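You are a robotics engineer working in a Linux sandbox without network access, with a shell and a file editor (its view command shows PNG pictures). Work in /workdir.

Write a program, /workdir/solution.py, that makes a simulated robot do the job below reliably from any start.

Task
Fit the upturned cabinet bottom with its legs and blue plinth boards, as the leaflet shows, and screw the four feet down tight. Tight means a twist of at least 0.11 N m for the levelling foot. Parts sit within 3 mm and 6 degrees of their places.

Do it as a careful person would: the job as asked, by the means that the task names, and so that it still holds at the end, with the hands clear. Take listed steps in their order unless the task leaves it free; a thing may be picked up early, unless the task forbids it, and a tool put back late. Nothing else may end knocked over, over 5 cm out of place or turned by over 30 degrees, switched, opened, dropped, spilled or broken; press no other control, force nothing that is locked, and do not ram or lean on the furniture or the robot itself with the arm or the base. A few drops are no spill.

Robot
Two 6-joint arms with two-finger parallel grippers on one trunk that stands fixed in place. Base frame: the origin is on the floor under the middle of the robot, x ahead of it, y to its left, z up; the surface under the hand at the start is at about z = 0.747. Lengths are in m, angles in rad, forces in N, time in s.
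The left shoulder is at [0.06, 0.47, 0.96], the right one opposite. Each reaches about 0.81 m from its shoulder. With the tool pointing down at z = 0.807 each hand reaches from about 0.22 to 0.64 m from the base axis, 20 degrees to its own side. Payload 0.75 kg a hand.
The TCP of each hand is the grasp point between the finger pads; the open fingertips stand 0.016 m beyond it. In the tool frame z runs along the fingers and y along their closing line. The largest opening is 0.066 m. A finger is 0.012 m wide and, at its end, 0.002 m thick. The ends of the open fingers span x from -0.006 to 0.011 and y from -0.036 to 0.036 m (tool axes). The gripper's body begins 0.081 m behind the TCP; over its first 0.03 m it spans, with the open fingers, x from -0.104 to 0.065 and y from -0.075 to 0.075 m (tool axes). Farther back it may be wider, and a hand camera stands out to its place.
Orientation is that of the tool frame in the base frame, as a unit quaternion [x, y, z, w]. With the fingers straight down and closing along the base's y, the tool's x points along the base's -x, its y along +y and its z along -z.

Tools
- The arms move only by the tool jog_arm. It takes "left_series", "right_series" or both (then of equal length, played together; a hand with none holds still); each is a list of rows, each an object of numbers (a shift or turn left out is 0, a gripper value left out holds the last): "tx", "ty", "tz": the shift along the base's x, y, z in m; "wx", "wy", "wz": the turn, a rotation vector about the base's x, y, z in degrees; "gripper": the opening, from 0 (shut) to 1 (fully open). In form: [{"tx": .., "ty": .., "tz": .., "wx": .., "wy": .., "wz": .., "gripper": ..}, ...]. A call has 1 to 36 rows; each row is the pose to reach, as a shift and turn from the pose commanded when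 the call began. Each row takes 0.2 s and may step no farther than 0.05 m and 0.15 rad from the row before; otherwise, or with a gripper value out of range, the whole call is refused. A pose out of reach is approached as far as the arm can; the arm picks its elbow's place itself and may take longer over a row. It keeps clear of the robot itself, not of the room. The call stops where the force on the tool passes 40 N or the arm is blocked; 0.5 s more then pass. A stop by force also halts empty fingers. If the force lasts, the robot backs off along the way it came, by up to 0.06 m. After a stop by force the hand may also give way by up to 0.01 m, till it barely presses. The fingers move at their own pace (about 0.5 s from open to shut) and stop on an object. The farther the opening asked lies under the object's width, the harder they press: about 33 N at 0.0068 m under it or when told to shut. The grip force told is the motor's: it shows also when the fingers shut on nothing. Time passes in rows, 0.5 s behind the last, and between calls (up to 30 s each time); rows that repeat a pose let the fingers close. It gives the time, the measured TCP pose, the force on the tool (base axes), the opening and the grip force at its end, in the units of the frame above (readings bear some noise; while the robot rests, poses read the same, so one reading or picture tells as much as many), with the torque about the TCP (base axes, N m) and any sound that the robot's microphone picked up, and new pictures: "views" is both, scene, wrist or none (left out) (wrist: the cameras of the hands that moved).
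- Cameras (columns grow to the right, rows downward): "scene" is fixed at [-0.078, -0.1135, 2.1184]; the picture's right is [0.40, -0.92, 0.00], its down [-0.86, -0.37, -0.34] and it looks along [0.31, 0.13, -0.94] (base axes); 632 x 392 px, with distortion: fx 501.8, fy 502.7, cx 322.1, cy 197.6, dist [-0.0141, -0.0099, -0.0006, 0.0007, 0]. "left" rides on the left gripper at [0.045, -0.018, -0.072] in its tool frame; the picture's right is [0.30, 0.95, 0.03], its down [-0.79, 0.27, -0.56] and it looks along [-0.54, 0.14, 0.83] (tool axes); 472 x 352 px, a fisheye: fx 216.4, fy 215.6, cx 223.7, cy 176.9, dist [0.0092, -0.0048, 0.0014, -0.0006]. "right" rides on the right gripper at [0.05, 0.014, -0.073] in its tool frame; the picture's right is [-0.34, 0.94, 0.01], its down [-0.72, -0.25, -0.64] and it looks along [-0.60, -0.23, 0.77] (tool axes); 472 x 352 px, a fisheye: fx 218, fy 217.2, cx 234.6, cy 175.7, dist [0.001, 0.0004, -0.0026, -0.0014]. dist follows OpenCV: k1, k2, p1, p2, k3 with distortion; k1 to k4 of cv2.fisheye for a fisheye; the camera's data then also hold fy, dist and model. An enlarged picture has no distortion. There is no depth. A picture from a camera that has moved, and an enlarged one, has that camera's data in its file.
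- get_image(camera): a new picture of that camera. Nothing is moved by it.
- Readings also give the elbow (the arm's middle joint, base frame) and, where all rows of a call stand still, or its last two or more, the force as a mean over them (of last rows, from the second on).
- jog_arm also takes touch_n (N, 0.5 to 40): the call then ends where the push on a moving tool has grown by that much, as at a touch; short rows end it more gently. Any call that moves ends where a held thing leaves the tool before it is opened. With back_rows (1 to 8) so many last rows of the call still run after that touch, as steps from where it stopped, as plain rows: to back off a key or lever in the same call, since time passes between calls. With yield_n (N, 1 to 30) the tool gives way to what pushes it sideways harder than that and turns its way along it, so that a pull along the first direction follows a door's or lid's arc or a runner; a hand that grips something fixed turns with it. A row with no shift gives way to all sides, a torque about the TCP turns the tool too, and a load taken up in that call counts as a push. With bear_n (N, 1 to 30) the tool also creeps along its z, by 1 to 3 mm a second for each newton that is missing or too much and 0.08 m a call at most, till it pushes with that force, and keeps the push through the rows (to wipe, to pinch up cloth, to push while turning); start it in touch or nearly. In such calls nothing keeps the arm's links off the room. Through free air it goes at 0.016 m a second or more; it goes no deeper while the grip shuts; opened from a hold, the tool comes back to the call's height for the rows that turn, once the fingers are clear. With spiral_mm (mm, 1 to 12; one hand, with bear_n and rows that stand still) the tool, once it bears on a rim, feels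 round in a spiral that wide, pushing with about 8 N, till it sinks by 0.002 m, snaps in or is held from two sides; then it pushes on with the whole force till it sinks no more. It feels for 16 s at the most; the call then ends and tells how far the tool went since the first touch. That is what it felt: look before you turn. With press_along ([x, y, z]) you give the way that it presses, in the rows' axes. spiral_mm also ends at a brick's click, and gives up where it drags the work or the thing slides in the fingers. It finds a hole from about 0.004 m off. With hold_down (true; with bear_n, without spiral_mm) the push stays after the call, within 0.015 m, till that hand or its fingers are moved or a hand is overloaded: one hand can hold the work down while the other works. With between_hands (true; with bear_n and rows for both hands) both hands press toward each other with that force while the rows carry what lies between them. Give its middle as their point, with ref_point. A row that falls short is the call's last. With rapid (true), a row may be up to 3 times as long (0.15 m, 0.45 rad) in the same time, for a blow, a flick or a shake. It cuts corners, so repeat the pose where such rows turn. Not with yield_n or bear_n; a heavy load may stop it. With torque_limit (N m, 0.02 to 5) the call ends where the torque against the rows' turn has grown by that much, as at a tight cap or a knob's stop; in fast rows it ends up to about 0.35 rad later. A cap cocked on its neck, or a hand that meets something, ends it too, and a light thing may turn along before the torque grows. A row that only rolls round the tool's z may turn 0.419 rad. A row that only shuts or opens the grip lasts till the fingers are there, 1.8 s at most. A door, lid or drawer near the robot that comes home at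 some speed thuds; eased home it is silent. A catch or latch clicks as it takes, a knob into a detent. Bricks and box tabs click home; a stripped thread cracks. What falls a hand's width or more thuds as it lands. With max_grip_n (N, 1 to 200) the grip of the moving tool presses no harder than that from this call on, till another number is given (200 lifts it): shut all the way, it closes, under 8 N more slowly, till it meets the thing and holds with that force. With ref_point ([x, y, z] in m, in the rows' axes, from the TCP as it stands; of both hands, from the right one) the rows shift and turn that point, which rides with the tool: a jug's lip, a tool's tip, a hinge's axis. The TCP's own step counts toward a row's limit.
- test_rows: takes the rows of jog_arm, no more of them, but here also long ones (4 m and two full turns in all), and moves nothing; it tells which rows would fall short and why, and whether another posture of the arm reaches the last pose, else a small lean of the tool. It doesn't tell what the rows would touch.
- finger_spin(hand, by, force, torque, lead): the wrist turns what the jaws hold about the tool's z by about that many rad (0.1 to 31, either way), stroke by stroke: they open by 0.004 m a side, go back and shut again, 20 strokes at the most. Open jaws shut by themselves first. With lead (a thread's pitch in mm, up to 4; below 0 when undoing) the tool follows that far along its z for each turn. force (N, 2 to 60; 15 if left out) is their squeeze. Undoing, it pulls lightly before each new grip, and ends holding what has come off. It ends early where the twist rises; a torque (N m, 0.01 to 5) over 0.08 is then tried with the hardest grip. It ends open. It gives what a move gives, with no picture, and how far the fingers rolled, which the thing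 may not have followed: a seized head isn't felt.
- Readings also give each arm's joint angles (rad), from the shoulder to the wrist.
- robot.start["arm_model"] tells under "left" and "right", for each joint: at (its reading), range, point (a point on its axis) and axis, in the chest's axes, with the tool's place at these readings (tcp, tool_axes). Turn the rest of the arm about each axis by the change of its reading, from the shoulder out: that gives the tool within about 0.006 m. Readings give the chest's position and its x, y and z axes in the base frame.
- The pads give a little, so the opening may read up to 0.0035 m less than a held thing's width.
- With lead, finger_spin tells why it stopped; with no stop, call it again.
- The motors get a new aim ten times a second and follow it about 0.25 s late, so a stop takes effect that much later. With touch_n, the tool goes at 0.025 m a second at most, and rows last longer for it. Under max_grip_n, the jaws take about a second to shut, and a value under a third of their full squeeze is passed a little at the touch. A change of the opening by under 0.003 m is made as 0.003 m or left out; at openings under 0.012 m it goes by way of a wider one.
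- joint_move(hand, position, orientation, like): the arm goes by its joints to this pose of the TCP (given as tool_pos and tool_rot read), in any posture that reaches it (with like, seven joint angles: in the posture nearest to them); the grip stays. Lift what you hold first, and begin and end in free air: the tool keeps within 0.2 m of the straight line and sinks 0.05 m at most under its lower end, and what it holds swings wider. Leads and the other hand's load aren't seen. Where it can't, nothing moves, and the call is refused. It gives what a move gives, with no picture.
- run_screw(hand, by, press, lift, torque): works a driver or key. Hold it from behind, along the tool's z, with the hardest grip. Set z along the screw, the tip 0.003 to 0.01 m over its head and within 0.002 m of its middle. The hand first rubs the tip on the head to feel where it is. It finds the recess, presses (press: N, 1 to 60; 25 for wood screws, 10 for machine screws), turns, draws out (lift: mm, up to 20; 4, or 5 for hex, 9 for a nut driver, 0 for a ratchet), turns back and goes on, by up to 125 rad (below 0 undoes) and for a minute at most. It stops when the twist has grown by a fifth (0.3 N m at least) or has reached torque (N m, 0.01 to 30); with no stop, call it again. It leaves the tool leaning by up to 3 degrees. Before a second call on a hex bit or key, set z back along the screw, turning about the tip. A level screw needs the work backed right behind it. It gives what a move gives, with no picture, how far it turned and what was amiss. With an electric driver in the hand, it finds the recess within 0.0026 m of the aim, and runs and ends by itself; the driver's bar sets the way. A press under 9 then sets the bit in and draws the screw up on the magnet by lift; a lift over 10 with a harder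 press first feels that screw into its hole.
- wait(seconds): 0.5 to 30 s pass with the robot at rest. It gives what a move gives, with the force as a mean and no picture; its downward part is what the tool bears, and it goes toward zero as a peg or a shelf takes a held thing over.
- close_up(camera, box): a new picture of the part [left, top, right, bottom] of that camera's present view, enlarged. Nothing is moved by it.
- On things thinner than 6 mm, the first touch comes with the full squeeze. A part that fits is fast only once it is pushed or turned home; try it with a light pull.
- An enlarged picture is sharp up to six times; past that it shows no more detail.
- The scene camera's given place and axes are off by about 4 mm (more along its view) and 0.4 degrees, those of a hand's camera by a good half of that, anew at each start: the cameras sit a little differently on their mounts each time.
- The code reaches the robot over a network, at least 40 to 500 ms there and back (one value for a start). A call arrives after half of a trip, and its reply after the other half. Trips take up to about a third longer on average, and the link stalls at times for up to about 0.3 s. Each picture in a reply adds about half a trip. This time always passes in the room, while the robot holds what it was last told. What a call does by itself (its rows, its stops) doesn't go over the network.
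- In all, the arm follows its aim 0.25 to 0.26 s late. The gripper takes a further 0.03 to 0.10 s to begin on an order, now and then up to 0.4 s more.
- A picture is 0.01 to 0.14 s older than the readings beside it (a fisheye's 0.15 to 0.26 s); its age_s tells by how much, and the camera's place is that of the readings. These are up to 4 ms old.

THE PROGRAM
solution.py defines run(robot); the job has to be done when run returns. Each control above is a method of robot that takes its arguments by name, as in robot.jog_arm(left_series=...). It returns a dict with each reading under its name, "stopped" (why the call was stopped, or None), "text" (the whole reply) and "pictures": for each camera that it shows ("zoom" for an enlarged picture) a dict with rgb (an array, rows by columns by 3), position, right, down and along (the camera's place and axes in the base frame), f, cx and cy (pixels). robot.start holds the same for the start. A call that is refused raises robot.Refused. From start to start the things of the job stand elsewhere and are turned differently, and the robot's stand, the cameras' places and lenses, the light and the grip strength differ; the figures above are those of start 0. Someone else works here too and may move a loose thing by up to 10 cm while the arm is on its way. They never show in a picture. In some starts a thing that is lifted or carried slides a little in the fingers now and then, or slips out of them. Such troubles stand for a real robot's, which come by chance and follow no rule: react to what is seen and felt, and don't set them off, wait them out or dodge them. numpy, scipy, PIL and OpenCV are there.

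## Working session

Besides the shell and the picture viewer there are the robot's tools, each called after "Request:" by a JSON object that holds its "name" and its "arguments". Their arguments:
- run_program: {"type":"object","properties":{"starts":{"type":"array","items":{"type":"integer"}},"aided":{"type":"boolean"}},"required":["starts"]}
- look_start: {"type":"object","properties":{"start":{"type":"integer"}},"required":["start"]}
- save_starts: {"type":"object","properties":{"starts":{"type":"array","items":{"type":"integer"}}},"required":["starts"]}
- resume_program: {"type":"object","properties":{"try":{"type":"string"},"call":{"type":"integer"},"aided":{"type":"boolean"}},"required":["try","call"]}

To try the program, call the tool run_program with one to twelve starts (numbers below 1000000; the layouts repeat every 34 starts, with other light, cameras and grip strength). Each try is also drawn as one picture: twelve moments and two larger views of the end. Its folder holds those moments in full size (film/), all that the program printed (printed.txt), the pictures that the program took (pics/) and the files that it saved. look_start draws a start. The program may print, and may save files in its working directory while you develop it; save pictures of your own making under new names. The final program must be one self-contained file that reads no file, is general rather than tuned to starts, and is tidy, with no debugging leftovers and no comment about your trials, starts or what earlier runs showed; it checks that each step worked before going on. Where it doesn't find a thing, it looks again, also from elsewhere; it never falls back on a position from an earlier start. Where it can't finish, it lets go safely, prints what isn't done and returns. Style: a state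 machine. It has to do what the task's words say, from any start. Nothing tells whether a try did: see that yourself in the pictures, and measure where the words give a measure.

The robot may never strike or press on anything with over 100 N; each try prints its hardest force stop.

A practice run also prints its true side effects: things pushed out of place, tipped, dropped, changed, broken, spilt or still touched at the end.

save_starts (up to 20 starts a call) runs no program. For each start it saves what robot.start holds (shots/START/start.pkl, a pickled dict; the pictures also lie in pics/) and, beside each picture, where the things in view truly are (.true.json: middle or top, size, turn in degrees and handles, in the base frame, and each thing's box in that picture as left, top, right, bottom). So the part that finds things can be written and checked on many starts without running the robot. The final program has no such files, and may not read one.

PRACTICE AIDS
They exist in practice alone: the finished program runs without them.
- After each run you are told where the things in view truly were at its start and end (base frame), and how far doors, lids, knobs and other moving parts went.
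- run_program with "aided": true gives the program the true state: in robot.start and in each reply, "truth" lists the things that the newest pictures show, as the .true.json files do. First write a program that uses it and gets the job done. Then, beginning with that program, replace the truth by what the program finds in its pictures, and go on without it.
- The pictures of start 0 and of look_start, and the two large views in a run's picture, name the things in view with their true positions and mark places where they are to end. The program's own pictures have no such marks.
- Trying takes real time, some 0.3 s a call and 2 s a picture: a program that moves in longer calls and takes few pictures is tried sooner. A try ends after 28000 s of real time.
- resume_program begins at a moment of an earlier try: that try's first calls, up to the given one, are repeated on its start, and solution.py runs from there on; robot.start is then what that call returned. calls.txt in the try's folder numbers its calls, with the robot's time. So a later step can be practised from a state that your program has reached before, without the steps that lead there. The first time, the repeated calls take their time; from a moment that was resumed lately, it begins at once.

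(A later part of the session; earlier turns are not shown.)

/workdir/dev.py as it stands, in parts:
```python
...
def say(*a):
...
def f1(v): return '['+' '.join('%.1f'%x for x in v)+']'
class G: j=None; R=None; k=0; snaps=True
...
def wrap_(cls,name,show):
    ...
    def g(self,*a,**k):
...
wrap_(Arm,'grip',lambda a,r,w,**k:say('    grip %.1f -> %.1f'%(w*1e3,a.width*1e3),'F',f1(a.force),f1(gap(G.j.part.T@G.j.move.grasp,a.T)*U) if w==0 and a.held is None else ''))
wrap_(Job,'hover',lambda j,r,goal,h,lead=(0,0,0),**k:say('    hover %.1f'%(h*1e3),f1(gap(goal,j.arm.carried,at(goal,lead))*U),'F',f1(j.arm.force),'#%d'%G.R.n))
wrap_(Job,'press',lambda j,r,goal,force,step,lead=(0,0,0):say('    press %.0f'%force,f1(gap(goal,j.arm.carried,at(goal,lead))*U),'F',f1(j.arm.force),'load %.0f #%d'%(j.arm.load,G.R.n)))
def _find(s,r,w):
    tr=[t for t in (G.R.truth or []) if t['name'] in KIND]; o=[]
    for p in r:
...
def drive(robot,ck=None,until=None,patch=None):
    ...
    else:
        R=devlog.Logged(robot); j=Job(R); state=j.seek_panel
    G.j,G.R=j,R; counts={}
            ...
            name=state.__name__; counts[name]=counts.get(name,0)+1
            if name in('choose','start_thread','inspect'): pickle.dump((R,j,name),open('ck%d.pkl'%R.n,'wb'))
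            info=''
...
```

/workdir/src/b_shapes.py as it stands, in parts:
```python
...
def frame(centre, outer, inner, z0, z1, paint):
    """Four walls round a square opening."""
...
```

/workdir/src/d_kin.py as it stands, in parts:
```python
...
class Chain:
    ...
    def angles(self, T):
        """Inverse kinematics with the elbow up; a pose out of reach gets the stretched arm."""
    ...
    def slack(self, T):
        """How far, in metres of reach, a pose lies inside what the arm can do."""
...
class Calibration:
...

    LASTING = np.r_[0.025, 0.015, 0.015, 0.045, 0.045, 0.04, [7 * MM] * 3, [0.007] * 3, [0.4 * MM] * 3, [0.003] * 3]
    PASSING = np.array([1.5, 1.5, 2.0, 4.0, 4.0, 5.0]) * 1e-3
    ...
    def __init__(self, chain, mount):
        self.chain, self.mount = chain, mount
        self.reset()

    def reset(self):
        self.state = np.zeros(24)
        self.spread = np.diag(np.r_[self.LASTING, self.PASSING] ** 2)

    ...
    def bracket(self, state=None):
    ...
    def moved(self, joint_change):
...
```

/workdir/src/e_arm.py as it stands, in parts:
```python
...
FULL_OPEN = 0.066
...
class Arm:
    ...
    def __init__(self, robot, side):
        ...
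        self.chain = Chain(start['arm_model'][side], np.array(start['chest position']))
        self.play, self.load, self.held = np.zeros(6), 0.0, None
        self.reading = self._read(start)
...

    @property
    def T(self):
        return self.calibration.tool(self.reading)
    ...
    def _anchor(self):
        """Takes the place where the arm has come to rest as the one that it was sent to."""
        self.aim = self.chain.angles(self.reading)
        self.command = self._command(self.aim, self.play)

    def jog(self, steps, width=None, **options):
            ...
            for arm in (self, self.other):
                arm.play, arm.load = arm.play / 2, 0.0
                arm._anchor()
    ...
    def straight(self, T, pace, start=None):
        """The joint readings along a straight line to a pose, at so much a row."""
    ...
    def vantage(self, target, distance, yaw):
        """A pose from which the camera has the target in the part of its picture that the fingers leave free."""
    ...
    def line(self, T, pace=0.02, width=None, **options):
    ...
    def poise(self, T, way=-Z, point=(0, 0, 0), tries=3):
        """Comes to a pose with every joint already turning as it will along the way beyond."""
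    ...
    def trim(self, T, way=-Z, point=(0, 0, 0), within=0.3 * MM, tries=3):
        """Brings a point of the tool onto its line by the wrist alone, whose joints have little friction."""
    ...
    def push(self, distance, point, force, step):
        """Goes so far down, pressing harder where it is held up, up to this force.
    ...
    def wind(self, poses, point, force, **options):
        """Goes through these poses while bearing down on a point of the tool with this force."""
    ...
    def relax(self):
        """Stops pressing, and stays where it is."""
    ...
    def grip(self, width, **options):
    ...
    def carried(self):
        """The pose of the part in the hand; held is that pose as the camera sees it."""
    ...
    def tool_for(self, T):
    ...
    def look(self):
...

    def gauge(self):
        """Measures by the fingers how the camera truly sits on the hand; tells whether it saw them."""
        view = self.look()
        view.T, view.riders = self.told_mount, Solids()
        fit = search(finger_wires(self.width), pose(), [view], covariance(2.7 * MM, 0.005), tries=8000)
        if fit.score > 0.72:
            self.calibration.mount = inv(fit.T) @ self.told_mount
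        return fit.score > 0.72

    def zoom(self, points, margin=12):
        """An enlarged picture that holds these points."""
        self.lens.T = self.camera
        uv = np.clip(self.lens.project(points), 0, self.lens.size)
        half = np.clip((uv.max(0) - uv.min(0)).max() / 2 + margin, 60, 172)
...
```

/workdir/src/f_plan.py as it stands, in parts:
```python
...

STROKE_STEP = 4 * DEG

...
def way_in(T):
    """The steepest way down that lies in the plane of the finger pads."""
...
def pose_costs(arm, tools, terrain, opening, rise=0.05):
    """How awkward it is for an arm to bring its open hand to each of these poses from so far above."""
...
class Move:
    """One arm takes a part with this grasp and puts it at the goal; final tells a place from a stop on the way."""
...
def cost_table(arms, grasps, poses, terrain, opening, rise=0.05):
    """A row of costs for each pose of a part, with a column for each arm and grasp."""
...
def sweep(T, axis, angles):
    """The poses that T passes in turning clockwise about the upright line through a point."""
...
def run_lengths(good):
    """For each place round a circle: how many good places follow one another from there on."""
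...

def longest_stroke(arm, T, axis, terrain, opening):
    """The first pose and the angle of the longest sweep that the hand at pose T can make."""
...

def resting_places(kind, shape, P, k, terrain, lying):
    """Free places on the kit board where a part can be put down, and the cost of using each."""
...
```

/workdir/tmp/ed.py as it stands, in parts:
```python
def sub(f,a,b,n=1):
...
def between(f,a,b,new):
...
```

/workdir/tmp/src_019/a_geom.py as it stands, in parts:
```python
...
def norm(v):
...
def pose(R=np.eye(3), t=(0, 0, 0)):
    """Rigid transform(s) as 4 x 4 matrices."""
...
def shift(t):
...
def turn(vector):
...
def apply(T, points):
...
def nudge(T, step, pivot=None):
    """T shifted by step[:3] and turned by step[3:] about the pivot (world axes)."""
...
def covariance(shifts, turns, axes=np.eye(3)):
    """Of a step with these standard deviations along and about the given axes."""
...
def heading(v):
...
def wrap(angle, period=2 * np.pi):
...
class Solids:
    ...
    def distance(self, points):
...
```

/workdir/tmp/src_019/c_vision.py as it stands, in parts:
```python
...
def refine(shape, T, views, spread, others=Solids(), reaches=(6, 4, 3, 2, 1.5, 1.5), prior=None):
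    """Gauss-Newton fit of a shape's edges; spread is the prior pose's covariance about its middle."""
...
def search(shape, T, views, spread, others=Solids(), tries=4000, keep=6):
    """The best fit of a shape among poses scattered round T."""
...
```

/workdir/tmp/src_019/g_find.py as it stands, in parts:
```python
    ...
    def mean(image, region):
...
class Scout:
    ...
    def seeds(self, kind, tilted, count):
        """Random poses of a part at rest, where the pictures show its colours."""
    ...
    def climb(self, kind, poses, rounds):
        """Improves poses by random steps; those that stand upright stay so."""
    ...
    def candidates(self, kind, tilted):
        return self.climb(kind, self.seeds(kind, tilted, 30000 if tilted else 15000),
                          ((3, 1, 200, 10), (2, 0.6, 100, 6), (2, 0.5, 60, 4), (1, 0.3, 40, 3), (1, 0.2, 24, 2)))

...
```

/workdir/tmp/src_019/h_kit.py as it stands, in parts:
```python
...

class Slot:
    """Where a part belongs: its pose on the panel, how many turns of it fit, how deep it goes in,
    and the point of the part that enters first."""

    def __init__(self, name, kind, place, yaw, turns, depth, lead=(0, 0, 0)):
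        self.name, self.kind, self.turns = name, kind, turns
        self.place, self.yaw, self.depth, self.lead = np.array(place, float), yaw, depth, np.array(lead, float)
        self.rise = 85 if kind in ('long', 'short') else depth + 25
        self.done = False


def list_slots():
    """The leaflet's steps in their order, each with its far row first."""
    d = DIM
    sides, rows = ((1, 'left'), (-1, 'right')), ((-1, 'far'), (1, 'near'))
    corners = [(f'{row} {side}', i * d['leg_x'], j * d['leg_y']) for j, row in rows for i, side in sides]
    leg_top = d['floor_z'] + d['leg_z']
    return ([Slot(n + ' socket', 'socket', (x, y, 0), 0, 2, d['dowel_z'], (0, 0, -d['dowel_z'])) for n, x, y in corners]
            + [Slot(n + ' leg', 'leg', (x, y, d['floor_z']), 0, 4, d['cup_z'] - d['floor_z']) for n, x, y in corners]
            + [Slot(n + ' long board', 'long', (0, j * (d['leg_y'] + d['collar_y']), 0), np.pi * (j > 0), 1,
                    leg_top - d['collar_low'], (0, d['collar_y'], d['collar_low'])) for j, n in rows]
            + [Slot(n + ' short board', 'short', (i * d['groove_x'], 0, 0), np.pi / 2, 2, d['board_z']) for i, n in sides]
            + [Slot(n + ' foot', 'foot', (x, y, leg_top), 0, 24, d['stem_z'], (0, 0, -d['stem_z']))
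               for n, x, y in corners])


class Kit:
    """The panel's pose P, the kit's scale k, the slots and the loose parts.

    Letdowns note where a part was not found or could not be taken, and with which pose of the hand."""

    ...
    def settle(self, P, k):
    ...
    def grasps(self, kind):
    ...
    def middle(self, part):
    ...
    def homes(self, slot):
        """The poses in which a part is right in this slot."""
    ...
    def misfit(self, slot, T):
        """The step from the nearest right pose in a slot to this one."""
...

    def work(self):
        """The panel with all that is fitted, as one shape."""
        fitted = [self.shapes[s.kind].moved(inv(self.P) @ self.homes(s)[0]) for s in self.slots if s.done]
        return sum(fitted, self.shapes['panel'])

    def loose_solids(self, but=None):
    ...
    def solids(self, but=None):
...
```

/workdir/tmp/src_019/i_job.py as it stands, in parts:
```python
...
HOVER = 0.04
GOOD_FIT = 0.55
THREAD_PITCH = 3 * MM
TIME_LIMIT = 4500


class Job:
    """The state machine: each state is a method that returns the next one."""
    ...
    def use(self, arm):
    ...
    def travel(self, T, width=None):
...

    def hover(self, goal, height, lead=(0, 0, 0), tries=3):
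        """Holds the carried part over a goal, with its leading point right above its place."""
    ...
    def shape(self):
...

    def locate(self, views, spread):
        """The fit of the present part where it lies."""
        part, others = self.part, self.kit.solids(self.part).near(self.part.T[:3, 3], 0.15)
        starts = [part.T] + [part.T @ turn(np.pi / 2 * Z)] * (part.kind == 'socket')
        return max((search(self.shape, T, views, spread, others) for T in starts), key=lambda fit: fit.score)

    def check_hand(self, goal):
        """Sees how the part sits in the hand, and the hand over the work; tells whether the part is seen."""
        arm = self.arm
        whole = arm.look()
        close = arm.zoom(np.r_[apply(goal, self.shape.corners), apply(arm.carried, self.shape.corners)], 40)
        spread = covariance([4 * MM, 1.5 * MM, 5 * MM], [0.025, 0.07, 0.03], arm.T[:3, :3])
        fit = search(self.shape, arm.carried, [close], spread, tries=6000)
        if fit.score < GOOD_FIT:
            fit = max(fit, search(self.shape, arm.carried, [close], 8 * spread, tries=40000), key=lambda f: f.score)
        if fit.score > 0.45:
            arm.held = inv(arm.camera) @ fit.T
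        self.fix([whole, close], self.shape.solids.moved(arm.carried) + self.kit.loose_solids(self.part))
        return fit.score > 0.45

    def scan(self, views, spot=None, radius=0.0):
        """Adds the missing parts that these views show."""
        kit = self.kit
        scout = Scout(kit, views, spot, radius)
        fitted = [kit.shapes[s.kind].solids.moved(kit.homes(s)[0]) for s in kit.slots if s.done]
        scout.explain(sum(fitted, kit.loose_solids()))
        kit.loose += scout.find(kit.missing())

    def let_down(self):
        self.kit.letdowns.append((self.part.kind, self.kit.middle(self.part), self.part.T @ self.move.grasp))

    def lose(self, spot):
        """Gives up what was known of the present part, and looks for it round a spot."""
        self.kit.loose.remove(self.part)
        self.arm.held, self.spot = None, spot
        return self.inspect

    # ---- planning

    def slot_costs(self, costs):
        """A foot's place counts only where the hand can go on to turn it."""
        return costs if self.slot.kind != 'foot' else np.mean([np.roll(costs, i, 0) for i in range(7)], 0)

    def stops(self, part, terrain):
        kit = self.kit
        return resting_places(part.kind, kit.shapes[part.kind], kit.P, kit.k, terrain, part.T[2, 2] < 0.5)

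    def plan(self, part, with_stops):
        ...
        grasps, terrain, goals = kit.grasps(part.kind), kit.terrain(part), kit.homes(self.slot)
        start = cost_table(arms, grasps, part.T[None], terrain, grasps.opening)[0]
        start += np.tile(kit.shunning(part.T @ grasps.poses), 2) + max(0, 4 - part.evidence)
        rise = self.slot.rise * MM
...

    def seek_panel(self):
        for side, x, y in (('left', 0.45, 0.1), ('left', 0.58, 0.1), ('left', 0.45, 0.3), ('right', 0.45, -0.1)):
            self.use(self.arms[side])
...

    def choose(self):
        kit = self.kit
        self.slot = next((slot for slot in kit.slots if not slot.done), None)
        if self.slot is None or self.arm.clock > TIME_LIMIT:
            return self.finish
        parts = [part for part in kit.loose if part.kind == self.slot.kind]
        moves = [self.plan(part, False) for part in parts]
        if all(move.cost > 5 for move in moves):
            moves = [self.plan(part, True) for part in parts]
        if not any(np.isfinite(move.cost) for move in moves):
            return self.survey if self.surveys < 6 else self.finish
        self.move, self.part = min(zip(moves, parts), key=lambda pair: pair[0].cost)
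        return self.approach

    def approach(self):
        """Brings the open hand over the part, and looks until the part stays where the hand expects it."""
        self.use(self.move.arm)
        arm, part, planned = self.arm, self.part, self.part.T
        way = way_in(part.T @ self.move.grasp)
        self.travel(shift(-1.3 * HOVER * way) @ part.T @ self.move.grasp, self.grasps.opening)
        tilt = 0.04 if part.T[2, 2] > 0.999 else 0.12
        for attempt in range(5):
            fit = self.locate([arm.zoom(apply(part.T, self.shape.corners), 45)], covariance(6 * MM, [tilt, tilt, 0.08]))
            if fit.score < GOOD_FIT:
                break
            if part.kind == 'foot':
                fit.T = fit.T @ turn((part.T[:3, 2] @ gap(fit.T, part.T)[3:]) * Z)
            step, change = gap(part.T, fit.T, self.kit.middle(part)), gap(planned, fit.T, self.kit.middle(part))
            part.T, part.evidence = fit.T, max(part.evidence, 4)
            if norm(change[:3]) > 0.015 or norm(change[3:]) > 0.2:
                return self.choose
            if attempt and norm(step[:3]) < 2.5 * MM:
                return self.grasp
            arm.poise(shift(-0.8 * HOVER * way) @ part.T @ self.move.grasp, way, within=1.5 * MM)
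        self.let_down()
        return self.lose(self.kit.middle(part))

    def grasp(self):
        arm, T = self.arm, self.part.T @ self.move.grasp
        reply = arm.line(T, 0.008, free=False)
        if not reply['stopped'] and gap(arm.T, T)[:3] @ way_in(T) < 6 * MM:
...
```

```bash
cd /workdir && cat > tmp/w1.py <<'EOF'
from ed import *
# ---- calibration: the bracket is doubtful until gauged
sub('src/d_kin.py',"[0.4 * MM] * 3, [0.003] * 3]","[3 * MM] * 3, [0.004] * 3]")
sub('src/d_kin.py',"""        self.chain, self.mount = chain, mount
        self.reset()
""","""        self.chain, self.mount, self.prior = chain, mount, np.r_[self.LASTING, self.PASSING]
        self.reset()

    def remount(self, mount):
        self.mount, self.prior[12:15] = mount, 0.4 * MM
        self.reset()
""")
sub('src/d_kin.py',"np.diag(np.r_[self.LASTING, self.PASSING] ** 2)","np.diag(self.prior ** 2)")
sub('src/e_arm.py',"self.calibration.mount = inv(fit.T) @ self.told_mount","self.calibration.remount(inv(fit.T) @ self.told_mount)")
sub('src/e_arm.py',"""        self.aim = self.chain.angles(self.reading)
        self.command""","""        self.aim, self.load = self.chain.angles(self.reading), 0.0
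        self.command""")
sub('src/e_arm.py',"arm.play, arm.load = arm.play / 2, 0.0","arm.play = arm.play / 2")
sub('src/e_arm.py',"self.play, self.load, self.held = np.zeros(6), 0.0, None","self.play, self.held = np.zeros(6), None")
# ---- plan
between('src/f_plan.py',"def longest_stroke","def resting_places",'''def stroke_lengths(arm, tools, terrain, opening):
    """For each pose of a sweep: through how many of the poses the hand can turn on from there."""
    return run_lengths(np.isfinite(pose_costs(arm, tools, terrain, opening, 0.035)) & (arm.slack(tools) > 4 * MM))


def plan_stroke(arms, grasps, T, seat, terrain):
    """The grasp from which a foot that stands in its leg can be turned farthest."""
    moves = []
    for arm, grasp in itertools.product(arms, grasps.poses[(grasps.poses[:, 0, 1] > 0.999) & (grasps.poses[:, 2, 2] < -0.5)]):
        tools = sweep(seat @ grasp, seat[:3, 3], FULL_TURN)
        lengths = stroke_lengths(arm, tools, terrain, grasps.opening)
        cost = (1 + (np.arccos(min(1, -grasp[2, 2])) / (40 * DEG)) ** 2) / lengths.max() if lengths.max() > 5 else np.inf
        moves.append(Move(cost, arm, inv(pose(T[:3, :3], seat[:3, 3])) @ tools[lengths.argmax()], seat, True))
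    return min(moves, key=lambda move: move.cost)


''')
sub('src/f_plan.py',"STROKE_STEP = 4 * DEG","FULL_TURN = np.arange(0, 360, 4) * DEG")
# ---- kit
between('src/h_kit.py',"class Slot:","class Kit:",'''class Slot:
    """Where a part belongs: its pose on the panel, how many turns of it fit, how deep it goes in,
    and the points of the part that enter first."""

    def __init__(self, name, kind, place, yaw, turns, depth, *leads):
        self.name, self.kind, self.turns = name, kind, turns
        self.place, self.yaw, self.depth, self.leads = np.array(place, float), yaw, depth, np.array(leads, float)
        self.rise = 85 if kind in ('long', 'short') else depth + 25
        self.done = False
        self.moves = self.tries = self.twists = 0


def list_slots():
    """The leaflet's steps in their order, each with its far row first."""
    d = DIM
    sides, rows = ((1, 'left'), (-1, 'right')), ((-1, 'far'), (1, 'near'))
    corners = [(f'{row} {side}', i * d['leg_x'], j * d['leg_y']) for j, row in rows for i, side in sides]
    leg_top = d['floor_z'] + d['leg_z']
    collars = [(i * d['leg_x'], d['collar_y'], d['collar_low']) for i, _ in sides]
    tongues = [(i * d['short_x'], 0, 0) for i, _ in sides]
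    return ([Slot(n + ' socket', 'socket', (x, y, 0), 0, 2, d['dowel_z'], -d['dowel_z'] * Z) for n, x, y in corners]
            + [Slot(n + ' leg', 'leg', (x, y, d['floor_z']), 0, 4, d['cup_z'] - d['floor_z'], 0 * Z) for n, x, y in corners]
            + [Slot(n + ' long board', 'long', (0, j * (d['leg_y'] + d['collar_y']), 0), np.pi * (j > 0), 1,
                    leg_top - d['collar_low'], *collars) for j, n in rows]
            + [Slot(n + ' short board', 'short', (i * d['groove_x'], 0, 0), np.pi / 2, 2, d['board_z'], *tongues)
               for i, n in sides]
            + [Slot(n + ' foot', 'foot', (x, y, leg_top), 0, 24, d['stem_z'], -d['stem_z'] * Z) for n, x, y in corners])


''')
sub('src/h_kit.py','''    def work(self):
        """The panel with all that is fitted, as one shape."""
        fitted = [self.shapes[s.kind].moved(inv(self.P) @ self.homes(s)[0]) for s in self.slots if s.done]
        return sum(fitted, self.shapes['panel'])
''','''    def started(self, slot, part):
        """Whether a loose part stands in this slot, all the way or not."""
        step = self.misfit(slot, part.T)
        return (part.kind == slot.kind and norm(step[:2]) < 7 * MM and step[2] < (slot.depth - 2) * self.k * MM
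                and norm(step[3:]) < 14 * DEG)

    def mate(self, point):
        """The slot of the fitted part that is nearest to a point, if one is near."""
        near = [(self.shapes[s.kind].solids.moved(self.homes(s)[0]).distance(point), s) for s in self.slots if s.done]
        return min(near + [(0.02, None)], key=lambda pair: pair[0])[1]

    def work(self, but=None):
        """The panel with all that is fitted, as one shape."""
        fitted = [self.shapes[s.kind].moved(inv(self.P) @ self.homes(s)[0]) for s in self.slots if s.done and s is not but]
        return sum(fitted, self.shapes['panel'])
''')
# ---- scout: also seek parts that stand in their slots
sub('src/g_find.py','''        return self.climb(kind, self.seeds(kind, tilted, 30000 if tilted else 15000),
''','''        in_slots = [shift(height * MM * Z) @ self.kit.homes(slot)[0] for slot in self.kit.slots
                    if slot.kind == kind and not slot.done for height in np.arange(0, slot.depth, 3)]
        return self.climb(kind, np.r_[self.seeds(kind, tilted, 30000 if tilted else 15000), in_slots],
''')
# ---- job
f='src/i_job.py'
sub(f,'''TIME_LIMIT = 4500
''','''TWIST = 0.17
TIME_LIMIT = 6000

# The pushes in newtons with which a part is tried in its place, and then sent home.
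PUSHES = dict(socket=(8, 22, 30), leg=(8, 22, 30), long=(5, 9, 15, 24), short=(3.5, 4.5, 8, 14), foot=(4,))
''')
between(f,"    def hover(self","    @property\n    def shape",'''    def hover(self, goal, height):
        """Holds the carried part over a goal."""
        self.arm.poise(self.arm.tool_for(shift(height * Z) @ goal), point=self.tip)

    def line_up(self, goal):
        self.arm.trim(self.arm.tool_for(goal), point=self.tip)

    def press(self, goal, force, step, stop=-4 * MM):
        """Pushes the carried part down to so far over a goal; tells how high it ends."""
        self.arm.push(self.offset(goal)[2] - stop, self.tip, force, step)
        return self.offset(goal)[2]

    def offset(self, goal):
        return gap(goal, self.arm.carried, at(goal, self.leads.mean(0)))

    @property
    def leads(self):
        return self.slot.leads * self.kit.k * MM

    @property
    def depth(self):
        return self.slot.depth * self.kit.k * MM

    @property
    def tip(self):
        """The carried part's leading point in the tool's frame."""
        return at(inv(self.arm.T) @ self.arm.carried, self.leads.mean(0))

''')
between(f,"    def locate(self","    def scan(self",'''    def locate(self, views, spread):
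        """The fit of the present part where it lies. A socket looks much the same after a quarter turn."""
        part, others = self.part, self.kit.solids(self.part).near(self.part.T[:3, 3], 0.15)
        fit = search(self.shape, part.T, views, spread, others)
        if part.kind == 'socket':
            turned = search(self.shape, part.T @ turn(np.pi / 2 * Z), views, spread, others)
            return turned if turned.score > fit.score + 0.06 else fit
        return fit

    def check_hand(self):
        """Sees how the part sits in the hand, and the hand over the work; gives the closer view."""
        arm = self.arm
        whole = arm.look()
        close = arm.zoom(np.r_[apply(self.move.goal, self.shape.corners), apply(arm.carried, self.shape.corners)], 40)
        spread = covariance([4 * MM, 1.0 * MM, 5 * MM], [0.02, 0.07, 0.02], arm.T[:3, :3])
        fit = search(self.shape, arm.carried, [close], spread, tries=6000)
        if fit.score < GOOD_FIT:
            fit = max(fit, search(self.shape, arm.carried, [close], 8 * spread, tries=40000), key=lambda f: f.score)
        if fit.score > 0.45:
            arm.held = inv(arm.camera) @ fit.T
        self.fix([whole, close], self.shape.solids.moved(arm.carried) + self.kit.loose_solids(self.part))
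        return close

    def sight_opening(self, view):
        """The goal, moved as far as the parts that it goes into sit off their places."""
        kit, goal = self.kit, self.move.goal
        points = apply(shift(self.depth * Z) @ goal, self.leads)
        shifts = np.zeros_like(points)
        for i, mate in enumerate(map(kit.mate, points)):
            if mate:
                home = kit.homes(mate)[0]
                others = kit.work(mate).solids.moved(kit.P) + self.shape.solids.moved(self.arm.carried)
                play = covariance([0.7 * MM, 0.7 * MM, 0.2 * MM], [0.005, 0.005, 0.01])
                fit = refine(kit.shapes[mate.kind], home, [view], play, others, (4, 3, 2, 1.5))
                shifts[i] = (at(fit.T @ inv(home), points[i]) - points[i]) * [1, 1, 0] * (fit.score > 0.5)
        arms = points - points.mean(0)
        yaw = np.cross(arms, shifts).sum(0) / ((arms ** 2).sum() + 1e-9)
        return nudge(goal, np.r_[shifts.mean(0), yaw], points.mean(0))

''')
between(f,"    def slot_costs","    def stops",'''    def slot_costs(self, costs):
        """A foot's place counts only where the hand can go on to turn it."""
        if self.slot.kind != 'foot':
            return costs
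        lengths = run_lengths(np.isfinite(costs))
        return costs + np.where(lengths > 2, 6 / np.maximum(lengths, 1), np.inf)

''')
sub(f,'''        start = cost_table(arms, grasps, part.T[None], terrain, grasps.opening)[0]
''','''        if kit.started(self.slot, part):
            goals = goals[[norm(gap(goals, part.T)[:, 3:]).argmin()]]
            if part.kind == 'foot':
                return plan_stroke(arms, grasps, part.T, goals[0], terrain)
        start = cost_table(arms, grasps, part.T[None], terrain, grasps.opening)[0] - (part is self.part)
''')
sub(f,'''    def seek_panel(self):
''','''    def gauge(self):
        """Measures how each camera sits on its hand, if need be against other backgrounds."""
        for arm in self.arms.values():
            arm.grip(FULL_OPEN)
            for yaw in (0.6, -0.6, 1.2, 0):
                if arm.gauge():
                    break
                self.use(arm)
                self.travel(arm.vantage(np.array([0.4, arm.chain.shoulder[1] / 3, 0.775]), 0.36, yaw))
        return self.seek_panel

    def seek_panel(self):
''')
between(f,"    def choose(self",None,'''    def choose(self):
        """Plans the next move for the first open slot. Parts that lie on the panel come first."""
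        kit = self.kit
        slot = self.slot = next((slot for slot in kit.slots if not slot.done), None)
        if slot is None or self.arm.clock > TIME_LIMIT or slot.moves > 70:
            return self.finish
        slot.moves += 1
        parts = [part for part in kit.loose if part.kind == slot.kind]
        for group in ([part for part in parts if kit.started(slot, part)], list(filter(kit.on_panel, parts)), parts):
            moves = [self.plan(part, False) for part in group]
            if all(move.cost > 5 for move in moves):
                moves = [self.plan(part, True) for part in group]
            if any(np.isfinite(move.cost) for move in moves):
                self.move, self.part = min(zip(moves, group), key=lambda pair: pair[0].cost)
                return self.approach
        return self.survey if self.surveys < 6 else self.finish

    def approach(self):
        """Brings the open hand over the part, and looks until the part stays where the hand expects it."""
        self.use(self.move.arm)
        arm, part, planned = self.arm, self.part, self.part.T
        way = way_in(part.T @ self.move.grasp)
        self.travel(shift(-1.3 * HOVER * way) @ part.T @ self.move.grasp, self.grasps.opening)
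        tilt = 0.04 if part.T[2, 2] > 0.999 else 0.12
        for attempt in range(5):
            fit = self.locate([arm.zoom(apply(part.T, self.shape.corners), 45)], covariance(6 * MM, [tilt, tilt, 0.08]))
            if fit.score < GOOD_FIT:
                break
            if part.kind == 'foot':
                fit.T = fit.T @ turn((part.T[:3, 2] @ gap(fit.T, part.T)[3:]) * Z)
            step, change = gap(part.T, fit.T, self.kit.middle(part)), gap(planned, fit.T, self.kit.middle(part))
            part.T, part.evidence = fit.T, max(part.evidence, 4)
            if norm(change[:3]) > 0.015 or norm(change[3:]) > 0.2:
                return self.choose
            if attempt and norm(step[:3]) < 2.5 * MM:
                return self.grasp
            arm.poise(shift(-0.8 * HOVER * way) @ part.T @ self.move.grasp, way)
        self.let_down()
        return self.lose(self.kit.middle(part))

    def grasp(self):
        arm, part, T = self.arm, self.part, self.part.T @ self.move.grasp
        way = way_in(T)
        arm.trim(T, way, within=0.8 * MM, tries=1)
        reply = arm.line(pose(arm.T[:3, :3], T[:3, 3]), 0.008, free=False)
        if not reply['stopped'] and gap(arm.T, T)[:3] @ way < 6 * MM:
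            arm.grip(0)
            if self.holding:
                meant = inv(self.move.grasp)
                across_pads = gap(meant, inv(arm.T) @ part.T, np.zeros(3)) * [1, 0, 1, 0, 1, 0]
                arm.held = inv(arm.calibration.bracket()) @ nudge(meant, across_pads, np.zeros(3))
                if self.move.final and self.kit.started(self.slot, part):
                    return self.screw if part.kind == 'foot' else self.seat
                return self.carry
            arm.grip(self.grasps.opening)
        self.withdraw()
        self.let_down()
        return self.choose

    def carry(self):
        arm, move = self.arm, self.move
        above = shift((0.02 + move.final * self.depth) * Z) @ move.goal
        arrived = self.withdraw() and self.travel(arm.tool_for(above))
        if not arrived and self.holding:
            self.travel(arm.tool_for(above))
        if not self.holding:
            return self.lose(arm.T[:3, 3])
        self.check_hand()
        return self.enter if move.final else self.set_down

    def stow(self):
        """Picks a free place for the part in the hand."""
        arm, terrain = self.arm, self.kit.terrain(self.part)
        stops, tolls = self.stops(self.part, terrain)
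        costs = pose_costs(arm, arm.tool_for(stops), terrain, self.grasps.opening) + tolls
        self.move = Move(costs.min(), arm, self.move.grasp, stops[costs.argmin()], False)
        return self.carry

    def set_down(self):
        self.hover(self.move.goal, 6 * MM)
        self.press(self.move.goal, 2.5, 3 * MM)
        return self.release if self.holding else self.lose(self.arm.T[:3, 3])

    def enter(self):
        """Lines the part up with its opening, and feels whether it goes in."""
        slot, depth = self.slot, self.depth
        attempt = slot.tries % 9
        slot.tries += 1
        if attempt == 8:
            return self.stow
        self.hover(self.move.goal, depth + 6 * MM)
        aim = shift((attempt > 1) * MM * rot(2.4 * slot.tries * Z) @ X) @ self.sight_opening(self.check_hand())
        if not self.holding:
            return self.lose(self.arm.T[:3, 3])
        if norm(self.offset(aim)[:2]) > 2.5 * MM or norm(self.offset(aim)[3:5]) > DEG:
            self.hover(aim, depth + 6 * MM)
        self.line_up(aim)
        self.press(aim, 2, 3 * MM, depth + 2.5 * MM)
        self.line_up(aim)
        height = self.press(aim, PUSHES[slot.kind][0] * (1 + attempt / 8), 3 * MM, depth - 7 * MM)
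        if height > depth - 2.5 * MM:
            return self.back_out
        self.part.T = shift(height * Z) @ aim
        return self.screw if slot.kind == 'foot' else self.seat

    def seat(self):
        """Pushes the part home, and harder only while it is seen to go straight."""
        goal = self.move.goal
        for force in PUSHES[self.slot.kind][1:]:
            if self.press(goal, force, 5 * MM) < 2 * MM:
                return self.release
            self.check_hand()
            error = gap(goal, self.arm.carried, apply(goal, self.leads)[0]), gap(goal, self.arm.carried, apply(goal, self.leads)[-1])
            if self.offset(goal)[2] < 2 * MM:
                return self.release
            if max(norm(e[:2]) for e in error) > 1.5 * MM:
                break
        return self.back_out

    def back_out(self):
        arm = self.arm
        arm.relax()
        arm.line(shift((self.depth + 8 * MM - self.offset(self.move.goal)[2]) * Z) @ arm.T, 0.005)
        return self.enter if self.holding else self.lose(arm.T[:3, 3])

    def screw(self):
        """Turns the foot as far as the arm can, or until it takes the full twist."""
        arm, slot, T = self.arm, self.slot, self.part.T
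        first = arm.carried
        tools = sweep(arm.tool_for(pose(rot(heading(first[:3, 0]) * Z), T[:3, 3])), T[:3, 3], FULL_TURN)
        tools = shift(np.outer(FULL_TURN / (2 * np.pi), -THREAD_PITCH * Z)) @ tools
        count = max(6, 3 + stroke_lengths(arm, tools, self.kit.terrain(self.part), self.grasps.width + 9 * MM)[3])
        reply = arm.wind(tools[1:count], self.tip, PUSHES['foot'][0], torque_limit=TWIST)
        turned = wrap(heading(first[:3, 0]) - heading(arm.carried[:3, 0]) - 170 * DEG) + 170 * DEG
        slot.twists = bool(reply['stopped']) * (1 + slot.twists * (turned < 35 * DEG))
        return self.release

    def release(self):
        arm = self.arm
        arm.relax()
        self.part.T, arm.held = arm.carried, None
        arm.grip(self.grasps.width + 9 * MM)
        self.withdraw()
        return self.verify if self.move.final and (self.part.kind != 'foot' or self.slot.twists > 1) else self.choose

    def verify(self):
        arm, kit, part = self.arm, self.kit, self.part
        views = [arm.look(), arm.zoom(apply(part.T, self.shape.corners), 60)]
        self.fix(views, kit.loose_solids())
        fit = self.locate(views, covariance(2 * MM, 0.03))
        if fit.score < 0.45:
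            return self.lose(kit.middle(part))
        part.T, misfit = fit.T, kit.misfit(self.slot, fit.T)
        if norm(misfit[:3]) < 2.5 * MM and norm(misfit[3:5 if part.kind == 'foot' else 6]) < 4 * DEG:
            self.slot.done = True
            kit.loose.remove(part)
        return self.choose

    def finish(self):
        self.use(self.arm.other)
        self.use(self.arm.other)
        undone = [slot.name for slot in self.kit.slots if not slot.done]
        print('Not done: ' + ', '.join(undone) if undone else 'All parts are fitted and the feet are tight.')


def run(robot):
    state = Job(robot).gauge
    while state:
        state = state()
''')
sub('src/h_kit.py','''    def mate(self''','''    def on_panel(self, part):
        return (abs(at(inv(self.P), self.middle(part))[:2]) < self.shapes['panel'].solids.half[0, :2]).all()

    def mate(self''')
# ---- dev
between('dev.py',"wrap_(Job,'hover'","def _find",'''def _off(j,goal): return f1(np.kron(np.eye(2),j.kit.P[:3,:3].T)@j.offset(goal)*U)
wrap_(Job,'hover',lambda j,r,goal,h:say('    hover %.1f'%(h*1e3),_off(j,goal),'F',f1(j.arm.force),'#%d'%G.R.n))
wrap_(Job,'line_up',lambda j,r,goal:say('    line_up',_off(j,goal),'#%d'%G.R.n))
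wrap_(Job,'sight_opening',lambda j,r,v:say('    opening',f1(np.kron(np.eye(2),j.kit.P[:3,:3].T)@gap(j.move.goal,r,at(j.move.goal,j.leads.mean(0)))*U)))
wrap_(Job,'press',lambda j,r,goal,force,step,stop=0:say('    press %.0f to %.1f'%(force,stop*1e3),_off(j,goal),'F',f1(j.arm.force),'load %.1f #%d'%(j.arm.load,G.R.n)))
wrap_(Arm,'wind',lambda a,r,poses,*x,**k:say('    wind %d'%(4*len(poses)),'left',f1(gap(poses[-1],a.T)*U),'F',f1(a.force),'M',a.torque,'w%.1f'%(a.width*1e3),'h %.1f'%(G.j.offset(G.j.move.goal)[2]*1e3)))
wrap_(Arm,'gauge',lambda a,r:say('    gauge',a.side,r,f1(gap(a.told_mount,a.calibration.mount)*U)))
''')
sub('dev.py',"state=j.seek_panel","state=j.gauge")
sub('dev.py',"('choose','start_thread','inspect')","('choose','enter','inspect')")
EOF
cd tmp && python w1.py && cd .. && cat > solution.py <<'EOF'
import sys; sys.path.insert(0,'/workdir')
from dev import *
def run(robot): drive(robot)
EOF
cd tmp && python -c "
import sys; sys.path.insert(0,'/workdir')
from dev import *
k=Kit(); print([ (s.name,s.leads.shape) for s in k.slots][::4]); g=k.grasps('foot'); print(len(g.poses), ((g.poses[:, 0, 1] > 0.999) & (g.poses[:, 2, 2] < -0.5)).sum())
for n in ('socket','leg','long','short'): print(n,len(k.grasps(n).poses))
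"
```

```text
[('far left socket', (1, 3)), ('far left leg', (1, 3)), ('far long board', (2, 3)), ('far left foot', (1, 3))]
1152 17
socket 98
leg 576
long 182
short 160
```

```bash
cd /workdir && cat >> dev.py <<'EOF'
def oldpatch(j):
    old=j.kit; kit=j.kit=Kit(); kit.settle(old.P,old.k); kit.loose=old.loose
    for a,b in zip(kit.slots,old.slots):
        a.done=b.done
        if b is j.slot: j.slot=a
    for a in j.arms.values():
        a.told_mount=a.calibration.mount; a.aim=a.chain.angles(a.reading)
    j.arm.jog(np.zeros((1,6)))
    return j.enter
EOF
cat > solution.py <<'EOF'
import sys; sys.path.insert(0,'/workdir')
from dev import *
def run(robot): drive(robot,'019_start0/ck535.pkl',patch=oldpatch,until=lambda j,n:sum(s.done for s in j.kit.slots)>=14)
EOF
```

```text
(no output)
```

Request:
{"name": "resume_program", "arguments": {"try": "019_start0", "call": 535}}

```text
start 0: the program crashed; ended at 949 s after 0 calls; force stops 0; side effects: pb foot3 is still touched; picture: runs/022_start0/film.png
truly, at the start (base frame, m): leg socket middle [0.515, 0.449, 0.77], turned -85.0 degrees; square leg middle [0.553, 0.06, 0.794], turned -92.0 degrees; leg socket middle [0.305, 0.131, 0.778], turned -99.0 degrees; square leg middle [0.278, 0.242, 0.794], turned 98.0 degrees; leg socket middle [0.515, -0.21, 0.777], turned -133.0 degrees; square leg middle [0.515, -0.136, 0.794], turned 154.0 degrees; leg socket middle [0.267, -0.027, 0.778], turned 163.0 degrees; square leg middle [0.469, -0.136, 0.796], turned 81.0 degrees; long plinth board middle [0.463, 0.269, 0.794], turned -18.0 degrees; short plinth board middle [0.288, -0.247, 0.794], turned 171.0 degrees; long plinth board middle [0.431, 0.355, 0.794], turned -12.0 degrees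; short plinth board middle [0.446, -0.273, 0.794], turned 171.0 degrees; levelling foot middle [0.264, -0.175, 0.776], turned -137.0 degrees; levelling foot middle [0.329, -0.185, 0.776], turned -9.0 degrees; levelling foot middle [0.297, -0.287, 0.772], turned -29.0 degrees; levelling foot middle [0.293, 0.055, 0.772], turned 106.0 degrees
truly, at the end (base frame, m): leg socket middle [0.415, 0.149, 0.782], turned -99.0 degrees; square leg middle [0.414, 0.149, 0.813], turned -99.0 degrees; leg socket middle [0.489, 0.137, 0.782], turned -99.0 degrees; square leg middle [0.49, 0.137, 0.813], turned 171.0 degrees; leg socket middle [0.465, -0.01, 0.782], turned -99.0 degrees; square leg middle [0.39, 0.002, 0.813], turned 81.0 degrees; leg socket middle [0.391, 0.002, 0.782], turned 81.0 degrees; square leg middle [0.466, -0.01, 0.813], turned 171.0 degrees; long plinth board middle [0.393, 0.077, 0.809], turned -99.0 degrees; short plinth board middle [0.422, -0.04, 0.809], turned 171.0 degrees; long plinth board middle [0.487, 0.062, 0.809], turned 81.0 degrees; short plinth board middle [0.458, 0.179, 0.809], turned -9.0 degrees; levelling foot middle [0.264, -0.175, 0.776], turned -137.0 degrees; levelling foot middle [0.329, -0.185, 0.776], turned -9.0 degrees; levelling foot middle [0.297, -0.287, 0.772], turned -29.0 degrees; levelling foot middle [0.49, 0.137, 0.865], turned -146.0 degrees
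Traceback (most recent call last):
  File "solution.py", line 3, in run
    def run(robot): drive(robot,'019_start0/ck535.pkl',patch=oldpatch,until=lambda j,n:sum(s.done for s in j.kit.slots)>=14)
                    ~~~~~^^^^^^^^^^^^^^^^^^^^^^^^^^^^^^^^^^^^^^^^^^^^^^^^^^^^^^^^^^^^^^^^^^^^^^^^^^^^^^^^^^^^^^^^^^^^^^^^^^^
  File "/workdir/dev.py", line 56, in drive
    devlog.Logged.real=robot; R,j,name=pickle.load(open('/workdir/runs/'+ck,'rb')); state=getattr(j,name)
                                                                                          ~~~~~~~^^^^^^^^
AttributeError: 'Job' object has no attribute 'start_thread'
```

```bash
cd /workdir; cat runs/022*/trace.txt | cut -c1-220
```

```text
cat: 'runs/022*/trace.txt': No such file or directory
```

```bash
cd /workdir && sed -i 's/state=getattr(j,name)$/state=getattr(j,name,None)/' dev.py && grep -n "getattr(j,name" dev.py
```

```text
56:        devlog.Logged.real=robot; R,j,name=pickle.load(open('/workdir/runs/'+ck,'rb')); state=getattr(j,name,None)
```

Request:
{"name": "resume_program", "arguments": {"try": "019_start0", "call": 535}}

```text
start 0: the program ran to its end; ended at 6023 s after 3792 calls; force stops 56, the hardest at 48 N; side effects: none; picture: runs/023_start0/film.png
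truly, at the start (base frame, m): leg socket middle [0.515, 0.449, 0.77], turned -85.0 degrees; square leg middle [0.553, 0.06, 0.794], turned -92.0 degrees; leg socket middle [0.305, 0.131, 0.778], turned -99.0 degrees; square leg middle [0.278, 0.242, 0.794], turned 98.0 degrees; leg socket middle [0.515, -0.21, 0.777], turned -133.0 degrees; square leg middle [0.515, -0.136, 0.794], turned 154.0 degrees; leg socket middle [0.267, -0.027, 0.778], turned 163.0 degrees; square leg middle [0.469, -0.136, 0.796], turned 81.0 degrees; long plinth board middle [0.463, 0.269, 0.794], turned -18.0 degrees; short plinth board middle [0.288, -0.247, 0.794], turned 171.0 degrees; long plinth board middle [0.431, 0.355, 0.794], turned -12.0 degrees; short plinth board middle [0.446, -0.273, 0.794], turned 171.0 degrees; levelling foot middle [0.264, -0.175, 0.776], turned -137.0 degrees; levelling foot middle [0.329, -0.185, 0.776], turned -9.0 degrees; levelling foot middle [0.297, -0.287, 0.772], turned -29.0 degrees; levelling foot middle [0.293, 0.055, 0.772], turned 106.0 degrees
truly, at the end (base frame, m): leg socket middle [0.378, 0.152, 0.795], turned -111.0 degrees; square leg middle [0.346, 0.164, 0.802], turned -109.0 degrees; leg socket middle [0.489, 0.136, 0.789], turned -108.0 degrees; square leg middle [0.484, 0.133, 0.82], turned 161.0 degrees; leg socket middle [0.438, -0.009, 0.792], turned -109.0 degrees; square leg middle [0.295, 0.025, 0.803], turned 73.0 degrees; leg socket middle [0.326, 0.015, 0.799], turned 74.0 degrees; square leg middle [0.438, -0.009, 0.823], turned 161.0 degrees; long plinth board middle [0.3, 0.101, 0.798], turned -109.0 degrees; short plinth board middle [0.362, -0.031, 0.809], turned 167.0 degrees; long plinth board middle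 [0.47, 0.059, 0.809], turned 71.0 degrees; short plinth board middle [0.436, 0.185, 0.809], turned -10.0 degrees; levelling foot middle [0.334, -0.113, 0.782], turned 48.0 degrees; levelling foot middle [0.437, -0.009, 0.857], turned -41.0 degrees; levelling foot middle [0.358, 0.016, 0.788], turned 177.0 degrees; levelling foot middle [0.48, 0.129, 0.853], turned -163.0 degrees
Not done: far right foot, near left foot, near right foot
13 done {'enter': 174, 'back_out': 152, 'screw': 18, 'release': 37, 'choose': 51, 'approach': 45, 'grasp': 36, 'verify': 3, 'carry': 40, 'inspect': 4, 'stow': 19, 'set_down': 19, 'survey': 5, 'finish': 1} real 11280
```

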